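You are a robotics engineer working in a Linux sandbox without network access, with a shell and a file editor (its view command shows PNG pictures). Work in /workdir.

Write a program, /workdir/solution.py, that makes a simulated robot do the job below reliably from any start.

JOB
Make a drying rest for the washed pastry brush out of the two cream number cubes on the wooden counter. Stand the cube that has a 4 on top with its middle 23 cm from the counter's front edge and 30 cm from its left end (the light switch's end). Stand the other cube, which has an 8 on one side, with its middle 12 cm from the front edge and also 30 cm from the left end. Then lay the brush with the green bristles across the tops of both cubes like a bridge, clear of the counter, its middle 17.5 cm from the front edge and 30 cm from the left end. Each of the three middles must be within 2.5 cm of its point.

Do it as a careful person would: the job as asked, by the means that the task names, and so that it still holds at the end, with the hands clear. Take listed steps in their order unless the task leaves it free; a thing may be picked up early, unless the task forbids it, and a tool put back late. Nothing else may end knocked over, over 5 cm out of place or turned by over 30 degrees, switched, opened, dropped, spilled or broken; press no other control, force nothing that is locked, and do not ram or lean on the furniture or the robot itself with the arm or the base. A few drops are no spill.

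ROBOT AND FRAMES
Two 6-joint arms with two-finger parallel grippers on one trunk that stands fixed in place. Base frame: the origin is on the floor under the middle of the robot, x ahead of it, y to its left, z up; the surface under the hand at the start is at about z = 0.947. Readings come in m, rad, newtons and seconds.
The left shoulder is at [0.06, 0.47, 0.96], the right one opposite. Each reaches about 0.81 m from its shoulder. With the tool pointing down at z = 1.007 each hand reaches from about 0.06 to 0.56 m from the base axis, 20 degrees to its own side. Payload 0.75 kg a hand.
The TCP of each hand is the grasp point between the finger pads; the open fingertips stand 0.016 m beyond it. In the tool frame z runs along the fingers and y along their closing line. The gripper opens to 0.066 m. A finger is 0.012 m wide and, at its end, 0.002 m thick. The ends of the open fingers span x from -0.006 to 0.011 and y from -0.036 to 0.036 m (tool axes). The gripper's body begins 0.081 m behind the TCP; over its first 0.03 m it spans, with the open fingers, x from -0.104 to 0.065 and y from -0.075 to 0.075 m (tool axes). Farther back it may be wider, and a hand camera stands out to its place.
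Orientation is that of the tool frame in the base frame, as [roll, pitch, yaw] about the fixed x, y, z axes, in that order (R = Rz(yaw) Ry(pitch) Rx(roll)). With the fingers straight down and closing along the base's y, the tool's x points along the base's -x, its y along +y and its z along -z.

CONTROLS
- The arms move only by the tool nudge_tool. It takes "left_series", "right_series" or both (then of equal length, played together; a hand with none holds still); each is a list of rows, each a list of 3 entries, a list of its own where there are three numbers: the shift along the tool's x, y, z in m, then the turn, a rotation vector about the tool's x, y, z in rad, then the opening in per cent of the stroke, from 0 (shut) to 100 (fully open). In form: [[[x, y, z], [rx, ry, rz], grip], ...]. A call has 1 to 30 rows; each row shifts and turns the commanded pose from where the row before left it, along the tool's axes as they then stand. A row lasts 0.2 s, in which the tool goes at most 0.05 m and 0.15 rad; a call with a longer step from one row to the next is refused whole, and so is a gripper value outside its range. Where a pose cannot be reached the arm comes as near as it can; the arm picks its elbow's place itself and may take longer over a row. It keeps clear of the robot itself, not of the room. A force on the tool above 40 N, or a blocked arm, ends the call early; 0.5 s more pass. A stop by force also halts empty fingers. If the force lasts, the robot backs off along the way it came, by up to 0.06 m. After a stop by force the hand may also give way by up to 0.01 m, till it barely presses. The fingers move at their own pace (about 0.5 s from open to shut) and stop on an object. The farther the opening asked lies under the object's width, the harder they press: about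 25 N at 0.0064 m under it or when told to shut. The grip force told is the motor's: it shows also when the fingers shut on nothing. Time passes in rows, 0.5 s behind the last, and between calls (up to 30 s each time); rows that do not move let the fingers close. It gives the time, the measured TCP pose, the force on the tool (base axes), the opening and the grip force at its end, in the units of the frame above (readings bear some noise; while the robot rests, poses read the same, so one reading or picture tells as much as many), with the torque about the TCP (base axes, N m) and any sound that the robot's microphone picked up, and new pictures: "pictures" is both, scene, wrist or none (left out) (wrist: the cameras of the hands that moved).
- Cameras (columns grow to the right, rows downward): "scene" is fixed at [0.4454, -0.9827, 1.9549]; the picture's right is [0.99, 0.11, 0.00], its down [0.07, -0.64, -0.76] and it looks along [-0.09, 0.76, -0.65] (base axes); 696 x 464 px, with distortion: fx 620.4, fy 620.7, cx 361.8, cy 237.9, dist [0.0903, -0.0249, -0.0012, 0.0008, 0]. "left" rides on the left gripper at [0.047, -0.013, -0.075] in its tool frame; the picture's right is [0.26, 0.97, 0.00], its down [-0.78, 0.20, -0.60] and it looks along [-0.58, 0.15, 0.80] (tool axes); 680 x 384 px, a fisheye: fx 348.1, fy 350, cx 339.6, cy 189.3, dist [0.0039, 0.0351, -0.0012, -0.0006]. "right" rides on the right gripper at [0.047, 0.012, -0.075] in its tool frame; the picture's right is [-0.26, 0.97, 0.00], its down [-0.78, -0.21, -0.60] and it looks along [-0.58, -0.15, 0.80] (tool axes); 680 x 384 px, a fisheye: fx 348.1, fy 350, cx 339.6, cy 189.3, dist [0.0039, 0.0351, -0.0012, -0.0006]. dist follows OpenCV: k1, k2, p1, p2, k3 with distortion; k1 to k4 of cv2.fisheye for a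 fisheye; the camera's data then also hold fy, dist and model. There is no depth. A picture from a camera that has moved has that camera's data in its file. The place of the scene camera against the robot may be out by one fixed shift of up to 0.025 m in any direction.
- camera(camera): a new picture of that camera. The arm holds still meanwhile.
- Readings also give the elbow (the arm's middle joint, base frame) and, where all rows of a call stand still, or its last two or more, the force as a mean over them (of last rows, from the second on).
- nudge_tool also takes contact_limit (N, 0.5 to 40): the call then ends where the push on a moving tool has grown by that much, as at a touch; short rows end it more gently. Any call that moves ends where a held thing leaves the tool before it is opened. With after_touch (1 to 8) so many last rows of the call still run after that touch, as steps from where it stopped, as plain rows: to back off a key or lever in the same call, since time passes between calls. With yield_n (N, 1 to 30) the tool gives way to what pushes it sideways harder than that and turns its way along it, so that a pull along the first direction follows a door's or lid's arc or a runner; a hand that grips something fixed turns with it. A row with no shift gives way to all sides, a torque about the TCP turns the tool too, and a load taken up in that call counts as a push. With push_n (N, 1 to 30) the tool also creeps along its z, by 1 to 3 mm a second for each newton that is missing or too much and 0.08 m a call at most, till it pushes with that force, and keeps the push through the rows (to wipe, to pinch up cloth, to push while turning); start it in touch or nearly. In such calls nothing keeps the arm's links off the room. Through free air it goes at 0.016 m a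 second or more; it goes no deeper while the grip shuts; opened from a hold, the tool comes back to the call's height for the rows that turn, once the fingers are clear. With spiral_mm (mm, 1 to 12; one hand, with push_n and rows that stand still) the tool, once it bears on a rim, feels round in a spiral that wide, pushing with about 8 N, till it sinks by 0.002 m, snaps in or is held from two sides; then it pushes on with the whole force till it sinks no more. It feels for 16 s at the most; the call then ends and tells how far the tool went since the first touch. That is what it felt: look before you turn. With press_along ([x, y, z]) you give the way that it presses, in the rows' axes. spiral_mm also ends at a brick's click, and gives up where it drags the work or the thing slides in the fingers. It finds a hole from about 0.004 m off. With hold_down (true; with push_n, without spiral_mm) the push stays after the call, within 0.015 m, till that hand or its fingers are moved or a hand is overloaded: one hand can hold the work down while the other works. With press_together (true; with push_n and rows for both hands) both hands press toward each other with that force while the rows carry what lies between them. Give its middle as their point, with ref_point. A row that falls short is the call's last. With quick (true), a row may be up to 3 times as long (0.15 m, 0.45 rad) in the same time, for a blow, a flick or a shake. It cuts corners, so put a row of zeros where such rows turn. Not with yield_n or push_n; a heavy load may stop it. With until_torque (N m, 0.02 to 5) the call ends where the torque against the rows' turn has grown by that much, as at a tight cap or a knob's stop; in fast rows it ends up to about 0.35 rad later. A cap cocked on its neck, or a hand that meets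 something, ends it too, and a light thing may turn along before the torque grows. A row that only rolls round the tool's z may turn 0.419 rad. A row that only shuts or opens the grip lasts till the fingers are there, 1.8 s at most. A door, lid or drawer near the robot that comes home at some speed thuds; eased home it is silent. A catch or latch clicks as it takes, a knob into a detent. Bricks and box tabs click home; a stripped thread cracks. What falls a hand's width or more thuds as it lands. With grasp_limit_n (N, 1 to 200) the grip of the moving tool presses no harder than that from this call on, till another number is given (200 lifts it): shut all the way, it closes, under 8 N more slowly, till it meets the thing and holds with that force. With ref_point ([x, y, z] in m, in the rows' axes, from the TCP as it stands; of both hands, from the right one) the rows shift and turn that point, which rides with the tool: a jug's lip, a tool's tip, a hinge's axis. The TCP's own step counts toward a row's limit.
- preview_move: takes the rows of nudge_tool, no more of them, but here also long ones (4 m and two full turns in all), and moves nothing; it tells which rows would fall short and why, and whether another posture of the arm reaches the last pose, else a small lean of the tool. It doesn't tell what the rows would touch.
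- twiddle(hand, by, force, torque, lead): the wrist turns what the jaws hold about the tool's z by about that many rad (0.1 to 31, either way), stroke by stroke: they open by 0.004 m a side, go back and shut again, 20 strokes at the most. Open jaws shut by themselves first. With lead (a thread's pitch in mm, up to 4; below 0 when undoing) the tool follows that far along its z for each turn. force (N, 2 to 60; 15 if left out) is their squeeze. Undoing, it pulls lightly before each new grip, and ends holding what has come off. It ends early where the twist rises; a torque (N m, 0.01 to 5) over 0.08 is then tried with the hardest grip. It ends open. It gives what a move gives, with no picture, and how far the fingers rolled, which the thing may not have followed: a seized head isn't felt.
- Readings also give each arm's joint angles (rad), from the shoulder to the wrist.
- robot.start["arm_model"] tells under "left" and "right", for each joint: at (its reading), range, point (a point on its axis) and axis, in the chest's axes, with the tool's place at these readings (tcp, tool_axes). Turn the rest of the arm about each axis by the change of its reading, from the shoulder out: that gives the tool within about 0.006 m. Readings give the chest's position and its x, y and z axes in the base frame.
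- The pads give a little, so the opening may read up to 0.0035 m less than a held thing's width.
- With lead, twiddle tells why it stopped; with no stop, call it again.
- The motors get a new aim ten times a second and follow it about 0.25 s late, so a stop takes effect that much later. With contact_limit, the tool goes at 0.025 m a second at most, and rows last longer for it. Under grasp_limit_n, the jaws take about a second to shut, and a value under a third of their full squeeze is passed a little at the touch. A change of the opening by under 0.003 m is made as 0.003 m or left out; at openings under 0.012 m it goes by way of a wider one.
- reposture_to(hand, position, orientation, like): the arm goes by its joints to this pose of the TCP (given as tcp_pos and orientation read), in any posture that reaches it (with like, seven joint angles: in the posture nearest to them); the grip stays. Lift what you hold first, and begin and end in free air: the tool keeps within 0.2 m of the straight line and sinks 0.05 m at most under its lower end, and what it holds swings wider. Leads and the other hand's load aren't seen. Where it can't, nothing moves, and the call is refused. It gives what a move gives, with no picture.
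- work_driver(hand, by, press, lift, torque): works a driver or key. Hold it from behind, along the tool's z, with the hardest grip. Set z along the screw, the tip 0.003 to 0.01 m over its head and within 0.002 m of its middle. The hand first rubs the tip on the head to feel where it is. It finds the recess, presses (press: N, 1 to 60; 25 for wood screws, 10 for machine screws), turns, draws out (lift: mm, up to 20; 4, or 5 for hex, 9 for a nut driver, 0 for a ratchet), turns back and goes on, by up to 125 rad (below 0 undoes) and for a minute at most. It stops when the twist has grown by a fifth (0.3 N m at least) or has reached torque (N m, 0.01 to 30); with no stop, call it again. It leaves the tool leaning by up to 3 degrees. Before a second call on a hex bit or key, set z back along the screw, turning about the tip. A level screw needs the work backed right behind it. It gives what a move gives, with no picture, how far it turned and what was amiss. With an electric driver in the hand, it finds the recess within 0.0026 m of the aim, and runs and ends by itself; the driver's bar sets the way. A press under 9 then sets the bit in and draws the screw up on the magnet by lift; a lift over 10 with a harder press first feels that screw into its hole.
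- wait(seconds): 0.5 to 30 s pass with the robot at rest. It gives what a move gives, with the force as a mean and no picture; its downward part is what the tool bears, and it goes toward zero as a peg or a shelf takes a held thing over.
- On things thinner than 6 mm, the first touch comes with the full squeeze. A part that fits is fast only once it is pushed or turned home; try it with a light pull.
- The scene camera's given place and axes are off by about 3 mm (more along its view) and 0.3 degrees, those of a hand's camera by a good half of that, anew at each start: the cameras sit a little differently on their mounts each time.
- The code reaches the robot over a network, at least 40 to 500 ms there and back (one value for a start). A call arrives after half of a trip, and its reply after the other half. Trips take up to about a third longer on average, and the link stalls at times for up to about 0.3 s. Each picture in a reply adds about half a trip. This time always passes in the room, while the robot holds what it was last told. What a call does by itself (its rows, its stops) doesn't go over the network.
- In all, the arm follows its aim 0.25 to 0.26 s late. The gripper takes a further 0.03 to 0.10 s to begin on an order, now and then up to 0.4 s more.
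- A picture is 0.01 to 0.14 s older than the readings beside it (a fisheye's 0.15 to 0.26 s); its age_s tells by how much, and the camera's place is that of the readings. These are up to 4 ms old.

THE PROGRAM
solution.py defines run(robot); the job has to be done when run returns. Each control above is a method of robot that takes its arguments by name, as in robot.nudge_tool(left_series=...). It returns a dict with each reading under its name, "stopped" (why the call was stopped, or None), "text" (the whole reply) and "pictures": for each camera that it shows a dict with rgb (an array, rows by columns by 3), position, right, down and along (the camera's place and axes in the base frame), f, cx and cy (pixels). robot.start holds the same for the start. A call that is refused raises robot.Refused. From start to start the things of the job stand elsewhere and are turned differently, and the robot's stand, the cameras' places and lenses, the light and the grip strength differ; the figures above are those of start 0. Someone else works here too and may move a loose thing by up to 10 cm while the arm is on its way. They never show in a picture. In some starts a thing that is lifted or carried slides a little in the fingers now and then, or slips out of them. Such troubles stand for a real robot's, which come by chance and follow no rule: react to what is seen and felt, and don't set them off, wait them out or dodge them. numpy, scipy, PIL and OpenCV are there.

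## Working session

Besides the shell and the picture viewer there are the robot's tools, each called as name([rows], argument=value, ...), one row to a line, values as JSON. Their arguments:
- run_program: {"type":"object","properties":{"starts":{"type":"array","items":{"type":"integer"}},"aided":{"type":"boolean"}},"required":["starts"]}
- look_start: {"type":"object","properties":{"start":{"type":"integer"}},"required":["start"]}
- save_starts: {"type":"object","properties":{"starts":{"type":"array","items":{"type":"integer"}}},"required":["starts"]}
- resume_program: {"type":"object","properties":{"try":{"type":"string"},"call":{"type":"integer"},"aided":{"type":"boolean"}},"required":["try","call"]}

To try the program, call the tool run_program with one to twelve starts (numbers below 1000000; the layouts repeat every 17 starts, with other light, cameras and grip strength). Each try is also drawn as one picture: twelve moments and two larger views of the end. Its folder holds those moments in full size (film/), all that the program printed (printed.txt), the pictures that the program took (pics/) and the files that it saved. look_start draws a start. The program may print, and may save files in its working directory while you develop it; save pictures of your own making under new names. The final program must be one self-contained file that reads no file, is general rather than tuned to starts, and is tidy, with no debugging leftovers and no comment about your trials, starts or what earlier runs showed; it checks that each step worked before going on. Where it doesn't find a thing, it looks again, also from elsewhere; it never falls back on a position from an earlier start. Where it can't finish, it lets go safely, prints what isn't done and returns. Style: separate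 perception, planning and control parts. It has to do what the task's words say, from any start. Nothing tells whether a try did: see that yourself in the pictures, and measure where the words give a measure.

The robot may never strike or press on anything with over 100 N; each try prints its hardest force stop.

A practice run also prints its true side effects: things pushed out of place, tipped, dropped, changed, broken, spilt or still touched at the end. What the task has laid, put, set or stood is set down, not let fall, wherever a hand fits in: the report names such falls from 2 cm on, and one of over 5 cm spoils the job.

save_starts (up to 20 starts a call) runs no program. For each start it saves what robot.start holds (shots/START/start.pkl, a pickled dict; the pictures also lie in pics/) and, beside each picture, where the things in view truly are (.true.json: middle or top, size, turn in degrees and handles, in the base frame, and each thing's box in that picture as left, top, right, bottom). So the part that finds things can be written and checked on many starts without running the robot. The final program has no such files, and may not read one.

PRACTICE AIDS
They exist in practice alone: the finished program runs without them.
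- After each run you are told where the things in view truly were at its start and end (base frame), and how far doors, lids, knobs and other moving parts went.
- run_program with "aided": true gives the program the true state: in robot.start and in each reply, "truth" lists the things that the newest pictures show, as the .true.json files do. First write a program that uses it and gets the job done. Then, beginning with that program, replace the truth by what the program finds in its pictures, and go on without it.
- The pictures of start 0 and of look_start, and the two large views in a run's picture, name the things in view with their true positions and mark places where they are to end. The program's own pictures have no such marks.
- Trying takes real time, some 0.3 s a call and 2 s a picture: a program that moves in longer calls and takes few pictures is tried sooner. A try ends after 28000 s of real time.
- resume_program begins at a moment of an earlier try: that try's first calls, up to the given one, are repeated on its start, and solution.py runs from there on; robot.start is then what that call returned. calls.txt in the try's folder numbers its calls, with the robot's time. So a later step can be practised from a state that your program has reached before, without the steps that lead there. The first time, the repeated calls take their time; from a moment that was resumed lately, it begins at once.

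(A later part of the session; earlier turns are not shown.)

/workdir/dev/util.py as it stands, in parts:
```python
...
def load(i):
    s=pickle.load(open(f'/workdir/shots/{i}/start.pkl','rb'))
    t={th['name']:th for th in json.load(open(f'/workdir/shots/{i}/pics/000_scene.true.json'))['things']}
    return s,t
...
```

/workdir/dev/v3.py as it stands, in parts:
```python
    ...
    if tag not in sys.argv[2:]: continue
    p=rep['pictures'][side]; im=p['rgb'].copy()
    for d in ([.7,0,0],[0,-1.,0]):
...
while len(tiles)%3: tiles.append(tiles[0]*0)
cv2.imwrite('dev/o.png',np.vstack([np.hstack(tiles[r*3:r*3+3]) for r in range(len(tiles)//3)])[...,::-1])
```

run_program(starts=[10,0,6], aided=true)

```text
start 10: the program ran to its end; ended at 158 s after 165 calls; force stops 1, the hardest at 50 N; side effects: none; picture: runs/005_start10/film.png
truly, at the start (base frame, m): left date cube middle [0.519, 0.382, 0.972], turned -97.0 degrees; fridge counter top [0.52, -0.3, 0.947], turned -180.0 degrees; right date cube middle [0.495, -0.026, 0.972], turned 69.0 degrees; pastry brush middle [0.407, 0.079, 0.953], turned 180.0 degrees
truly, at the end (base frame, m): left date cube middle [0.519, 0.382, 0.972], turned -97.0 degrees; fridge counter top [0.52, -0.3, 0.947], turned -180.0 degrees; right date cube middle [0.495, -0.026, 0.972], turned 69.0 degrees; pastry brush middle [0.407, 0.079, 0.953], turned 180.0 degrees; letter middle [0.76, 0.044, 1.011], turned -104.0 degrees; letter middle [0.774, 0.02, 1.024], turned -104.0 degrees
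truly, parts that move: kitty tin lid turns from 0 (shut) to 80 (open) degrees: -0 at the start, -0 to -0 on the way, -0 at the end
.3   0.48  0.942] err [ 2.7 -0.1 21.8] rot [-0.5 -1.3 -1. ] F [0.2, 2.4, 19.5] None
   EXTRA ['stops so far: 1, the hardest at 50 N']
    drift [0. 0. 0.]
up l cmd [0.3   0.48  1.047] err [1.9 1.3 8.7] rot [-0.6  0.  -0.7] F [1.7, -1.3, -8.1] None
   EXTRA ['stops so far: 1, the hardest at 50 N']
 l cmd [0.37  0.23  1.047] err [-5.   5.9 21.9] rot [-0.4 -1.2 -0.6] F [-11.2, 9.3, -8.6] None
   EXTRA ['stops so far: 1, the hardest at 50 N']
above l cmd [0.37  0.23  0.997] err [-0.2  0.9 28.5] rot [-0.6 -1.5 -0.6] F [2.7, -0.9, 7.4] None
   EXTRA ['stops so far: 1, the hardest at 50 N']
touch l cmd [0.37  0.23  0.987] err [ 0.3  0.4 27.9] rot [-0.6 -1.5 -0.5] F [1.8, -1.5, 7.4] None
   EXTRA ['stops so far: 1, the hardest at 50 N']
touch l cmd [0.37  0.23  0.977] err [ 0.8 -0.8 27.9] rot [-0.6 -1.5 -0.5] F [2.6, -0.5, 7.4] None
   EXTRA ['stops so far: 1, the hardest at 50 N']
touch l cmd [0.37  0.23  0.972] err [ 0.3 -0.6 26.8] rot [-0.6 -1.5 -0.5] F [2.0, -0.9, 7.5] None
   EXTRA ['stops so far: 1, the hardest at 50 N']
touch l cmd [0.37  0.23  0.967] err [ 0.1 -0.4 25.7] rot [-0.6 -1.5 -0.6] F [2.1, -1.1, 7.9] None
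   EXTRA ['stops so far: 1, the hardest at 50 N']
touch l cmd [0.37  0.23  0.962] err [-0.4 -0.8 25.4] rot [-0.6 -1.5 -0.5] F [1.6, 0.0, 6.9] None
   EXTRA ['stops so far: 1, the hardest at 50 N']
touch l cmd [0.37  0.23  0.957] err [-0.1 -0.9 26.1] rot [-0.6 -1.5 -0.5] F [1.4, -1.7, 7.0] None
   EXTRA ['stops so far: 1, the hardest at 50 N']
touch l cmd [0.37  0.23  0.952] err [-0.6 -0.9 25.3] rot [-0.6 -1.5 -0.5] F [2.3, -1.7, 6.7] None
   EXTRA ['stops so far: 1, the hardest at 50 N']
touch l cmd [0.37  0.23  0.947] err [-0.3 -1.1 24.6] rot [-0.6 -1.5 -0.5] F [1.9, -1.4, 6.7] None
   EXTRA ['stops so far: 1, the hardest at 50 N']
touch l cmd [0.37  0.23  0.942] err [ 0.6 -1.6 24.2] rot [-0.6 -1.5 -0.6] F [1.8, -0.7, 5.7] None
   EXTRA ['stops so far: 1, the hardest at 50 N']
    drift [-0.1  0.1 -0.5]
up l cmd [0.37  0.23  1.047] err [ 1.  -1.7  6.7] rot [ 0.8  0.2 -0.4] F [-0.3, 0.9, -9.1] None
   EXTRA ['stops so far: 1, the hardest at 50 N']
 l cmd [0.37  0.23  1.047] err [ 1.1 -1.7  8.3] rot [ 0.7  0.1 -0.4] F [2.3, -0.7, -5.6] None
   EXTRA ['stops so far: 1, the hardest at 50 N']
    drift [ 0.  -0.1  0.4]
far l cmd [0.45  0.23  1.247] err [-39.   -2.9 -61.8] rot [-0.3 -1.2 -0.4] F [-18.9, 12.4, -19.0] None
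   EXTRA ['stops so far: 1, the hardest at 50 N']
.
.
.
.
.
.
.
.
.
.
.
.
.
.
.
.
.
.
.
.
.
.
.
.
.
.
.
.
.
.
.
.
.
.
.
.
.
.
.
.

start 0: the program ran to its end; ended at 152 s after 168 calls; force stops 1, the hardest at 49 N; side effects: none; picture: runs/005_start0/film.png
truly, at the start (base frame, m): left date cube middle [0.499, 0.268, 0.972], turned -129.0 degrees; fridge counter top [0.52, -0.4, 0.947], turned -180.0 degrees; right date cube middle [0.483, -0.214, 0.972], turned 141.0 degrees; pastry brush middle [0.417, -0.102, 0.953], turned 180.0 degrees
truly, at the end (base frame, m): left date cube middle [0.499, 0.268, 0.972], turned -129.0 degrees; fridge counter top [0.52, -0.4, 0.947], turned -180.0 degrees; right date cube middle [0.483, -0.214, 0.972], turned 141.0 degrees; pastry brush middle [0.512, -0.084, 0.953], turned -180.0 degrees; letter middle [0.76, -0.056, 1.011], turned -104.0 degrees; leaflet middle [0.652, -0.282, 0.948], its own corners [[0.6, -0.165, 0.947], [0.56, -0.371, 0.947], [0.705, -0.399, 0.947], [0.744, -0.193, 0.956]], 100% lying open; letter middle [0.774, -0.08, 1.024], turned -104.0 degrees
truly, parts that move: kitty tin lid turns from 0 (shut) to 80 (open) degrees: -0 at the start, -0 to -0 on the way, -0 at the end
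3   0.38  0.942] err [ 2.  1. 22.] rot [-0.8 -1.6  0.9] F [-1.2, -1.2, 18.3] None
   EXTRA ['stops so far: 1, the hardest at 49 N']
    drift [0.  0.1 0. ]
up l cmd [0.3   0.38  1.047] err [0.3 1.6 8.3] rot [-0.3 -0.2  0.5] F [2.2, -1.3, -7.6] None
   EXTRA ['stops so far: 1, the hardest at 49 N']
 l cmd [0.37  0.13  1.047] err [ 1.8  5.3 19.5] rot [-0.5 -1.3  0.5] F [-12.2, 13.6, -8.9] None
   EXTRA ['stops so far: 1, the hardest at 49 N']
above l cmd [0.37  0.13  0.997] err [ 4.9  2.  22.1] rot [-0.6 -1.4  0.5] F [3.1, -3.4, 5.7] None
   EXTRA ['stops so far: 1, the hardest at 49 N']
touch l cmd [0.37  0.13  0.987] err [ 4.8  1.6 22.7] rot [-0.7 -1.5  0.6] F [2.8, -2.3, 5.4] None
   EXTRA ['stops so far: 1, the hardest at 49 N']
touch l cmd [0.37  0.13  0.977] err [ 5.1  1.6 24.3] rot [-0.8 -1.6  0.5] F [2.3, -1.5, 6.0] None
   EXTRA ['stops so far: 1, the hardest at 49 N']
touch l cmd [0.37  0.13  0.972] err [ 5.4  1.2 24.7] rot [-0.9 -1.7  0.5] F [2.0, -1.4, 5.6] None
   EXTRA ['stops so far: 1, the hardest at 49 N']
touch l cmd [0.37  0.13  0.967] err [ 4.9  1.9 24.8] rot [-0.8 -1.6  0.5] F [1.4, -2.0, 6.3] None
   EXTRA ['stops so far: 1, the hardest at 49 N']
touch l cmd [0.37  0.13  0.962] err [ 5.6  1.3 24.9] rot [-0.8 -1.6  0.5] F [1.0, -1.4, 6.7] None
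   EXTRA ['stops so far: 1, the hardest at 49 N']
touch l cmd [0.37  0.13  0.957] err [ 4.9  1.7 25.1] rot [-0.8 -1.6  0.5] F [1.3, -1.1, 6.1] None
   EXTRA ['stops so far: 1, the hardest at 49 N']
touch l cmd [0.37  0.13  0.952] err [ 5.2  1.6 24. ] rot [-0.8 -1.6  0.5] F [1.7, -1.7, 6.0] None
   EXTRA ['stops so far: 1, the hardest at 49 N']
touch l cmd [0.37  0.13  0.947] err [ 5.7  0.9 24.5] rot [-0.8 -1.6  0.5] F [1.8, -1.1, 5.8] None
   EXTRA ['stops so far: 1, the hardest at 49 N']
touch l cmd [0.37  0.13  0.942] err [ 5.8  0.9 24.7] rot [-0.8 -1.7  0.5] F [0.5, -2.0, 6.0] None
   EXTRA ['stops so far: 1, the hardest at 49 N']
    drift [ 0.   0.  -0.6]
up l cmd [0.37  0.13  1.047] err [3.1 2.7 8.2] rot [ 0.6 -0.5  0.5] F [-3.4, 5.1, -8.1] None
   EXTRA ['stops so far: 1, the hardest at 49 N']
 l cmd [0.37  0.13  1.047] err [ 2.7  2.5 10.6] rot [ 0.8 -0.8  0.4] F [-4.1, 4.7, -7.1] None
   EXTRA ['stops so far: 1, the hardest at 49 N']
    drift [ 0.  -0.1  0.4]
far l cmd [0.45  0.13  1.247] err [ -51.9    3.3 -106.6] rot [-0.5 -1.9  0.5] F [-8.5, 8.9, -7.0] None
   EXTRA ['stops so far: 1, the hardest at 49 N']
.
.
.
.
.
.
.
.
.
.
.
.
.
.
.
.
.
.
.
.
.
.
.
.
.
.
.
.
.
.
.
.
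.
.
.
.
.
.
.
.

start 6: the program ran to its end; ended at 146 s after 153 calls; force stops 2, the hardest at 42 N; side effects: none; picture: runs/005_start6/film.png
truly, at the start (base frame, m): left date cube middle [0.593, 0.34, 0.972], turned 159.0 degrees; fridge counter top [0.57, -0.3, 0.947], turned -180.0 degrees; right date cube middle [0.526, -0.142, 0.972], turned -13.0 degrees; pastry brush middle [0.457, 0.085, 0.953], turned 180.0 degrees
truly, at the end (base frame, m): left date cube middle [0.593, 0.34, 0.972], turned 159.0 degrees; fridge counter top [0.57, -0.3, 0.947], turned -180.0 degrees; right date cube middle [0.526, -0.142, 0.972], turned -13.0 degrees; pastry brush middle [0.457, 0.085, 0.953], turned 180.0 degrees; letter middle [0.81, 0.044, 1.011], turned -104.0 degrees; letter middle [0.824, 0.02, 1.024], turned -104.0 degrees; letter middle [0.846, 0.031, 1.044], turned -104.0 degrees
truly, parts that move: left freezer door turns from 0 (shut) to 102 (open) degrees: 0 at the start, 0 to 0 on the way, 0 at the end; middle freezer door turns from 0 (shut) to 102 (open) degrees: 0 at the start, 0 to 0 on the way, 0 at the end; kitty tin lid turns from 0 (shut) to 80 (open) degrees: -0 at the start, -0 to -0 on the way, -0 at the end
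0.48  1.047] err [1.  1.2 6.7] rot [ 1.  -0.1  1.1] F [2.5, 0.9, -8.1] None
   EXTRA ['stops so far: 1, the hardest at 42 N']
 l cmd [0.42  0.23  1.047] err [ 3.9  2.4 12.4] rot [ 1.3 -1.5  0.9] F [-14.7, 10.6, -9.3] None
   EXTRA ['stops so far: 1, the hardest at 42 N']
above l cmd [0.42  0.23  0.997] err [ 5.   1.3 16.7] rot [ 1.4 -1.5  0.9] F [4.8, -3.1, 5.0] None
   EXTRA ['stops so far: 1, the hardest at 42 N']
touch l cmd [0.42  0.23  0.987] err [ 4.6  1.9 16.9] rot [ 1.3 -1.5  0.8] F [3.3, -3.4, 6.5] None
   EXTRA ['stops so far: 1, the hardest at 42 N']
touch l cmd [0.42  0.23  0.977] err [ 5.1  1.5 19.3] rot [ 1.2 -1.8  0.9] F [2.8, -1.7, 6.7] None
   EXTRA ['stops so far: 1, the hardest at 42 N']
touch l cmd [0.42  0.23  0.972] err [ 5.4  1.5 19. ] rot [ 1.1 -1.8  0.7] F [1.4, -2.0, 6.2] None
   EXTRA ['stops so far: 1, the hardest at 42 N']
touch l cmd [0.42  0.23  0.967] err [ 5.   2.3 19.5] rot [ 1.1 -1.8  0.8] F [2.0, -1.7, 6.6] None
   EXTRA ['stops so far: 1, the hardest at 42 N']
touch l cmd [0.42  0.23  0.962] err [ 5.7  2.  18.9] rot [ 1.1 -1.8  0.8] F [1.8, -1.5, 6.3] None
   EXTRA ['stops so far: 1, the hardest at 42 N']
touch l cmd [0.42  0.23  0.957] err [ 6.3  1.7 18.6] rot [ 1.1 -1.9  0.7] F [1.4, -2.5, 6.7] None
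   EXTRA ['stops so far: 1, the hardest at 42 N']
touch l cmd [0.42  0.23  0.952] err [ 6.4  2.2 19.1] rot [ 1.1 -1.9  0.8] F [0.7, -1.6, 6.2] None
   EXTRA ['stops so far: 1, the hardest at 42 N']
touch l cmd [0.42  0.23  0.947] err [ 6.9  2.5 18.6] rot [ 1.1 -1.8  0.8] F [0.9, -2.1, 6.7] None
   EXTRA ['stops so far: 1, the hardest at 42 N']
touch l cmd [0.42  0.23  0.942] err [ 7.6  2.5 20. ] rot [ 1.  -2.   0.7] F [4.0, -3.8, 13.8] None
   EXTRA ['stops so far: 1, the hardest at 42 N']
    drift [0.1 0.  0. ]
up l cmd [0.42  0.23  1.047] err [ 5.2  1.8 -3.1] rot [2.5 0.  1. ] F [-1.0, 1.2, -8.9] None
   EXTRA ['stops so far: 1, the hardest at 42 N']
 l cmd [0.42  0.23  1.047] err [5.4 1.4 0.1] rot [ 2.4 -0.1  1. ] F [-2.0, 1.6, -8.8] None
   EXTRA ['stops so far: 1, the hardest at 42 N']
    drift [ 0.1 -0.1  0.5]
far l cmd [0.5   0.23  1.247] err [ -30.   -9. -108.] rot [ 0.3 -3.4  0.6] F [19.9, -13.3, 10.9] stopped in row 5 (le
   EXTRA ['stops so far: 2, the hardest at 42 N', 'stopped in row 5 (left hand): the force on the tool passed its limit at 40 N (the readings are from after the stop); the commanded pose is now the measured one']
.
.
.
.
.
.
.
.
.
.
.
.
.
.
.
.
.
.
.
.
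.
.
.
.
.
.
.
.
.
.
.
.
.
.
.
.
.
.
.
.
```

```bash
cd /workdir; for s in 10 0 6; do echo == $s; grep -n -B2 -m2 "stopped in" runs/005_start$s/printed.txt | grep -v drift | cut -c1-150; done; grep -v -E "EXTRA|drift|^\.|touch" runs/005_start10/printed.txt | cut -c1-110 | sed 's/None//' | head -75; grep EXTRA runs/005_start*/printed.txt | cut -d: -f2- | sort | uniq -c | cut -c1-330
```

```text
== 10
113-touch l cmd [0.3   0.48  0.957] err [ 2.3 -0.2  6.8] rot [-0.6 -0.5 -0. ] F [0.5, 1.9, 17.2] None
114-touch l cmd [0.3   0.48  0.952] err [ 2.8 -0.  11.5] rot [-0.7 -0.9 -0.5] F [-1.8, 1.4, 34.3] None
115:touch l cmd [0.3   0.48  0.947] err [ 2.6 -0.1 16.9] rot [-0.6 -1.3 -1. ] F [-5.7, 1.8, 2.5] stopped in row 1 (le
116:   EXTRA ['stops so far: 1, the hardest at 50 N', 'stopped in row 1 (left hand): the force on the tool passed its limit at 50 N (the readings are 
== 0
114-touch l cmd [0.3   0.38  0.957] err [1.5 0.7 6.7] rot [-0.6 -0.8 -0.1] F [1.3, 0.6, 16.2] None
115-touch l cmd [0.3   0.38  0.952] err [ 1.9  0.9 11.7] rot [-0.6 -1.2  0.2] F [0.6, 0.6, 33.6] None
116:touch l cmd [0.3   0.38  0.947] err [ 1.9  0.9 16.9] rot [-0.7 -1.5  0.8] F [-2.0, 0.0, 2.9] stopped in row 1 (le
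117:   EXTRA ['stops so far: 1, the hardest at 49 N', 'stopped in row 1 (left hand): the force on the tool passed its limit at 49 N (the readings are 
== 6
109-touch l cmd [0.35  0.48  0.957] err [1.8 1.6 6.9] rot [ 0.7 -0.5  0.4] F [2.3, 0.0, 20.5] None
110-touch l cmd [0.35  0.48  0.952] err [ 2.   1.9 11.6] rot [ 0.8 -1.   0.6] F [1.4, -1.2, 31.2] None
111:touch l cmd [0.35  0.48  0.947] err [ 1.9  1.6 17.1] rot [ 0.9 -1.5  1.2] F [-1.7, -1.4, 5.2] stopped in row 1 (le
112:   EXTRA ['stops so far: 1, the hardest at 42 N', 'stopped in row 1 (left hand): the force on the tool passed its limit at 42 N (the readings are 
corner0 l cmd [0.37  0.38  1.127] err [-3.1  0.3  1.9] rot [ 0.   0.6 -0. ] F [-12.4, 3.2, -8.5] 
corner1 l cmd [0.33  0.28  1.147] err [-0.8  1.3  0. ] rot [-0.3 -0.1 -0. ] F [-10.8, 8.4, -11.9] 
corner2 l cmd [0.4   0.38  1.097] err [ 0.7 -0.9  5.3] rot [-0.4 -0.1 -0.4] F [2.6, -0.9, 8.7] 
corner3 l cmd [0.37  0.45  1.077] err [ 4.4 -0.4 -4.8] rot [-0.5  1.2 -0.7] F [13.7, -1.0, 7.0] 
corner4 l cmd [0.35  0.33  1.097] err [0.4 2.2 1.6] rot [-0.4 -0.1 -0.3] F [-11.4, 5.5, -10.1] 
corner5 l cmd [0.35  0.38  1.097] err [ 4.5 -2.1 -4.2] rot [-0.2  0.8  0.3] F [14.5, -5.6, 4.9] 
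corner6 l cmd [0.33  0.18  1.127] err [-0.3  5.1 -0.3] rot [-0.2  0.2  0.5] F [-10.0, 12.3, -11.2] 
corner7 l cmd [0.37  0.18  1.097] err [-3.3  0.5  2.2] rot [ 0.1  0.2 -0. ] F [-10.4, 9.6, -4.8] 
corner8 l cmd [0.37  0.23  1.097] err [ 3.5 -5.2 -6.5] rot [0.8 1.1 0.1] F [15.2, -13.5, 8.5] 
 l cmd [0.37 0.23 1.1 ] err [ 3.4 -4.5 -9.4] rot [0.9 1.2 0. ] F [6.1, -5.0, -1.8] 
lcube0 l cmd [0.382 0.408 1.102] err [ 3.5 -0.9 -6.9] rot [-0.3  1.3 -0.3] F [14.5, -3.5, 6.6] 
lcube1 l cmd [0.44  0.392 1.072] err [-0.1  2.   1. ] rot [-0.5  0.6 -0.3] F [-13.7, 3.8, -6.9] 
lcube2 l cmd [0.479 0.387 1.042] err [-1.8 -0.7  0.3] rot [-0.5  0.8 -0.2] F [-16.3, 2.1, -6.4] 
lcube3 l cmd [0.519 0.382 1.037] err [-0.8 -0.5 -1.9] rot [-0.6  0.2 -0.2] F [-20.1, 3.2, -9.1] 
lcube4 l cmd [0.44  0.392 1.052] err [ 2.5  1.1 -4.9] rot [-0.5  1.5 -0.1] F [14.3, -2.9, 4.4] 
lcube5 l cmd [0.479 0.387 1.032] err [-5.2 -0.5 -1.6] rot [-0.6  0.7 -0.2] F [-13.0, 1.5, -3.2] 
lcube6 l cmd [0.44  0.392 1.042] err [ 1.8 -1.1 -5.8] rot [-0.3  1.4  0.3] F [13.8, -2.1, 3.2] 
lcube7 l cmd [0.382 0.408 1.102] err [-2.9  0.4 -2.6] rot [-0.5 -0.3 -0.1] F [-10.8, 1.0, -8.7] 
 r cmd [ 0.301 -0.47   1.1  ] err [ 1.6 -3.  -0.8] rot [ 0.3  0.8 -0. ] F [10.5, 1.3, 7.1] 
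rcube0 r cmd [ 0.397 -0.126  1.102] err [-0.   0.1 -1. ] rot [-0.4 -0.1 -0.6] F [-16.0, -16.1, -12.8] 
skip rcube1
skip rcube2
skip rcube3
rcube4 r cmd [ 0.466 -0.101  1.052] err [  3.3   0.8 -19.9] rot [-2.2  1.3 -0.2] F [19.2, 13.8, 4.6] 
rcube5 r cmd [ 0.481 -0.063  1.032] err [ 1.7 -5.5 -3.7] rot [-0.7 -0.  -0.1] F [-16.7, -13.6, -7.2] 
rcube6 r cmd [ 0.466 -0.101  1.042] err [  4.5   1.8 -17.2] rot [-1.9  1.4  0.1] F [14.8, 10.6, 1.0] 
rcube7 r cmd [ 0.397 -0.126  1.102] err [ 0.7 -2.4 -3.1] rot [-0.2 -0.6  0.2] F [-11.0, -11.9, -9.7] 
 r cmd [ 0.3  -0.47  1.15] err [ 5.   1.3 -5. ] rot [0.1 0.9 0.2] F [2.1, 0.2, -6.7] 
brush0 l cmd [0.307 0.191 1.103] err [-0.   3.6 -0.7] rot [-0.1 -0.1  0.7] F [-10.2, 11.1, -10.5] 
brush1 l cmd [0.341 0.154 1.053] err [-1.4  3.1  1. ] rot [0.3 0.3 0.2] F [-11.7, 12.8, -6.3] 
brush2 l cmd [0.307 0.079 1.103] err [ 0.7 -0.3  1.7] rot [ 0.  -0.  -0.1] F [-12.4, 20.8, -13.9] 
brush3 l cmd [0.357 0.079 1.053] err [-0.8  0.3  5.8] rot [-0.2 -0.1  0.1] F [1.1, -2.3, 6.5] 
brush4 l cmd [0.387 0.079 1.053] err [-0.9  1.4 -0.3] rot [0.1 0.2 0.1] F [-18.6, 21.0, -12.9] 
brush5 l cmd [0.407 0.079 1.013] err [-0.9 -0.6  6.7] rot [-0.2 -0.1  0.1] F [2.6, -4.8, 8.2] 
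brush6 l cmd [0.407 0.079 0.993] err [ 0.2 -1.4 -1.4] rot [0.5 0.5 0.1] F [9.8, -11.9, 7.3] 
brush7 l cmd [0.377 0.079 1.023] err [  1.4  -2.2 -12.6] rot [1.3 1.2 0. ] F [12.2, -19.4, 5.0] 
 l cmd [0.377 0.079 1.08 ] err [-0.4 -2.  -9.1] rot [1.1 0.5 0.1] F [-3.8, 6.6, -9.3] 
 l cmd [0.377 0.079 1.08 ] err [-0.6 -2.  -7.7] rot [1.  0.5 0.1] F [-3.1, 6.6, -8.1] 
 l cmd [0.4   0.25  1.047] err [ 4.1 -2.1 -7.5] rot [0.4 0.8 0.1] F [15.4, -10.0, 3.9] 
hyst2 4 l cmd [0.4   0.25  1.051] err [  2.1  -0.1 -11.5] rot [0.7 1.5 0.1] F [-1.6, 1.4, -9.0] 
hyst2 8 l cmd [0.4   0.25  1.055] err [  1.9   0.  -12.3] rot [0.7 1.6 0.1] F [-2.3, 0.1, -8.7] 
hyst2 12 l cmd [0.4   0.25  1.059] err [  1.7   0.2 -12.3] rot [0.7 1.6 0.1] F [-1.7, 0.8, -9.2] 
hyst2 8 l cmd [0.4   0.25  1.055] err [ 2.1 -0.1 -8. ] rot [0.7 1.4 0.1] F [13.5, -7.5, 5.1] 
hyst2 4 l cmd [0.4   0.25  1.051] err [ 3.  -0.3 -6.7] rot [0.5 1.2 0.1] F [15.1, -9.5, 6.8] 
hyst2 0 l cmd [0.4   0.25  1.047] err [ 2.9 -0.6 -5.5] rot [0.5 1.2 0.1] F [15.7, -9.7, 6.4] 
hyst2 -4 l cmd [0.4   0.25  1.043] err [ 2.5 -0.3 -6. ] rot [0.5 1.2 0.1] F [15.5, -9.9, 6.2] 
hyst2 -8 l cmd [0.4   0.25  1.039] err [ 2.8 -0.3 -5.8] rot [0.4 1.1 0.1] F [13.8, -8.5, 5.8] 
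hyst2 -12 l cmd [0.4   0.25  1.035] err [ 2.2  0.  -5.7] rot [0.5 1.2 0.1] F [15.5, -9.7, 6.5] 
hyst2 -8 l cmd [0.4   0.25  1.039] err [ 1.9  0.2 -9.7] rot [0.5 1.3 0.1] F [7.0, -3.5, -2.8] 
hyst2 -4 l cmd [0.4   0.25  1.043] err [  0.6   0.8 -13.1] rot [0.8 1.7 0.1] F [0.0, 0.4, -8.4] 
hyst2 0 l cmd [0.4   0.25  1.047] err [  1.3   0.5 -11.3] rot [0.6 1.5 0.1] F [-2.1, 1.9, -8.8] 
hyst0 4 l cmd [0.404 0.25  1.047] err [ 0.1 -0.4 -5.9] rot [0.2 0.8 0.1] F [-8.5, 4.1, -9.2] 
hyst0 8 l cmd [0.408 0.25  1.047] err [-1.2  0.3 -1.8] rot [-0.1  0.3  0.1] F [-12.6, 7.3, -8.2] 
hyst0 12 l cmd [0.412 0.25  1.047] err [-1.   1.7  1.1] rot [-0.3 -0.   0.1] F [-15.1, 8.6, -8.5] 
hyst0 8 l cmd [0.408 0.25  1.047] err [2.9 1.3 1.1] rot [-0.3 -0.   0.1] F [0.3, 1.0, -0.7] 
hyst0 4 l cmd [0.404 0.25  1.047] err [ 4.2  0.1 -1.3] rot [-0.1  0.4  0.1] F [8.4, -6.0, 6.2] 
hyst0 0 l cmd [0.4   0.25  1.047] err [ 3.7  0.8 -8. ] rot [0.6 1.4 0.1] F [16.8, -10.1, 5.4] 
hyst0 -4 l cmd [0.396 0.25  1.047] err [ 4.   0.2 -8.3] rot [0.6 1.4 0.1] F [16.4, -9.9, 5.9] 
hyst0 -8 l cmd [0.392 0.25  1.047] err [ 3.6  0.  -8.5] rot [0.6 1.4 0.1] F [16.3, -10.1, 6.1] 
hyst0 -12 l cmd [0.388 0.25  1.047] err [ 3.9  0.3 -7.8] rot [0.6 1.4 0.1] F [15.9, -9.6, 6.7] 
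hyst0 -8 l cmd [0.392 0.25  1.047] err [ 0.   0.7 -7.8] rot [0.6 1.4 0.1] F [-2.3, 0.9, -5.4] 
hyst0 -4 l cmd [0.396 0.25  1.047] err [-0.1  0.7 -2.9] rot [0.1 0.6 0.1] F [-8.6, 4.7, -9.1] 
hyst0 0 l cmd [0.4   0.25  1.047] err [-0.4  1.2  1.4] rot [-0.3  0.1  0.1] F [-15.0, 8.8, -7.4] 
hyst1 4 l cmd [0.4   0.254 1.047] err [ 1.3 -0.1  1.3] rot [-0.3  0.1  0.1] F [-2.2, 0.0, 0.6] 
hyst1 8 l cmd [0.4   0.258 1.047] err [ 2.8 -1.4  1. ] rot [-0.2  0.1  0.1] F [5.7, -4.0, 4.6] 
hyst1 12 l cmd [0.4   0.262 1.047] err [ 2.4 -1.4 -2.3] rot [0.1 0.7 0.1] F [10.5, -7.2, 5.9] 
hyst1 8 l cmd [0.4   0.258 1.047] err [ 1.7  1.3 -2.3] rot [0.1 0.7 0.1] F [0.5, 0.4, -1.5] 
hyst1 4 l cmd [0.4   0.254 1.047] err [ 0.2  1.9 -1.7] rot [-0.   0.5  0.1] F [-10.9, 7.7, -7.4] 
hyst1 0 l cmd [0.4   0.25  1.047] err [-0.2  2.   1.2] rot [-0.3  0.1  0.1] F [-13.7, 9.6, -8.2] 
hyst1 -4 l cmd [0.4   0.246 1.047] err [0.3 1.7 1.6] rot [-0.3  0.1  0.1] F [-13.6, 9.8, -8.3] 
hyst1 -8 l cmd [0.4   0.242 1.047] err [0.1 1.8 2.2] rot [-0.3 -0.   0.1] F [-14.7, 9.3, -9.3] 
hyst1 -12 l cmd [0.4   0.238 1.047] err [-0.2  1.   1.7] rot [-0.3 -0.   0.1] F [-13.2, 10.1, -8.6] 
hyst1 -8 l cmd [0.4   0.242 1.047] err [ 0.4 -1.8  1.3] rot [-0.2  0.1  0.1] F [7.1, -4.8, 5.6] 
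hyst1 -4 l cmd [0.4   0.246 1.047] err [ 0.9 -2.6 -0.9] rot [-0.   0.5  0.1] F [8.5, -6.8, 7.1] 
hyst1 0 l cmd [0.4   0.25  1.047] err [ 2.  -2.1 -3. ] rot [0.2 0.8 0.1] F [10.7, -8.6, 7.0] 
      1    EXTRA ['stops so far: 1, the hardest at 42 N', 'stopped in row 1 (left hand): the force on the tool passed its limit at 42 N (the readings are from after the stop); the commanded pose is now the measured one']
     15    EXTRA ['stops so far: 1, the hardest at 42 N']
      1    EXTRA ['stops so far: 1, the hardest at 49 N', 'stopped in row 1 (left hand): the force on the tool passed its limit at 49 N (the readings are from after the stop); the commanded pose is now the measured one']
     16    EXTRA ['stops so far: 1, the hardest at 49 N']
      1    EXTRA ['stops so far: 1, the hardest at 50 N', 'stopped in row 1 (left hand): the force on the tool passed its limit at 50 N (the readings are from after the stop); the commanded pose is now the measured one']
     16    EXTRA ['stops so far: 1, the hardest at 50 N']
      1    EXTRA ['stops so far: 2, the hardest at 42 N', 'stopped in row 5 (left hand): the force on the tool passed its limit at 40 N (the readings are from after the stop); the commanded pose is now the measured one']
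```

```bash
cd /workdir; cat > dev/v4.py <<'EOF'
import sys; sys.path.insert(0,'dev')
from util import *
ims=[load(i)[0]['pictures']['scene']['rgb'][60:444,8:688] for i in (0,9,10)]
LOG=pickle.load(open('runs/005_start10/log.pkl','rb'))
ims+=[rep['pictures'][side]['rgb'] for tag,side,rep in LOG if tag in('corner2',)]
rows=[]
for im in ims:
    f=np.log(cv2.GaussianBlur(im.astype(np.float32),(0,0),0.8)+4)
    a=f[...,2]-f[...,0]; b=f[...,1]-(0.62*f[...,0]+0.38*f[...,2])
    g=lambda x,lo,hi: np.repeat(np.uint8(np.clip((x-lo)/(hi-lo),0,1)*255)[...,None],3,2)
    rows.append(np.hstack([im,g(a,-0.8,0.0),g(b,-0.08,0.08)]))
cv2.imwrite('dev/o.png',np.vstack(rows)[...,::-1])
EOF
python3 dev/v4.py
```

```text
(no output)
```

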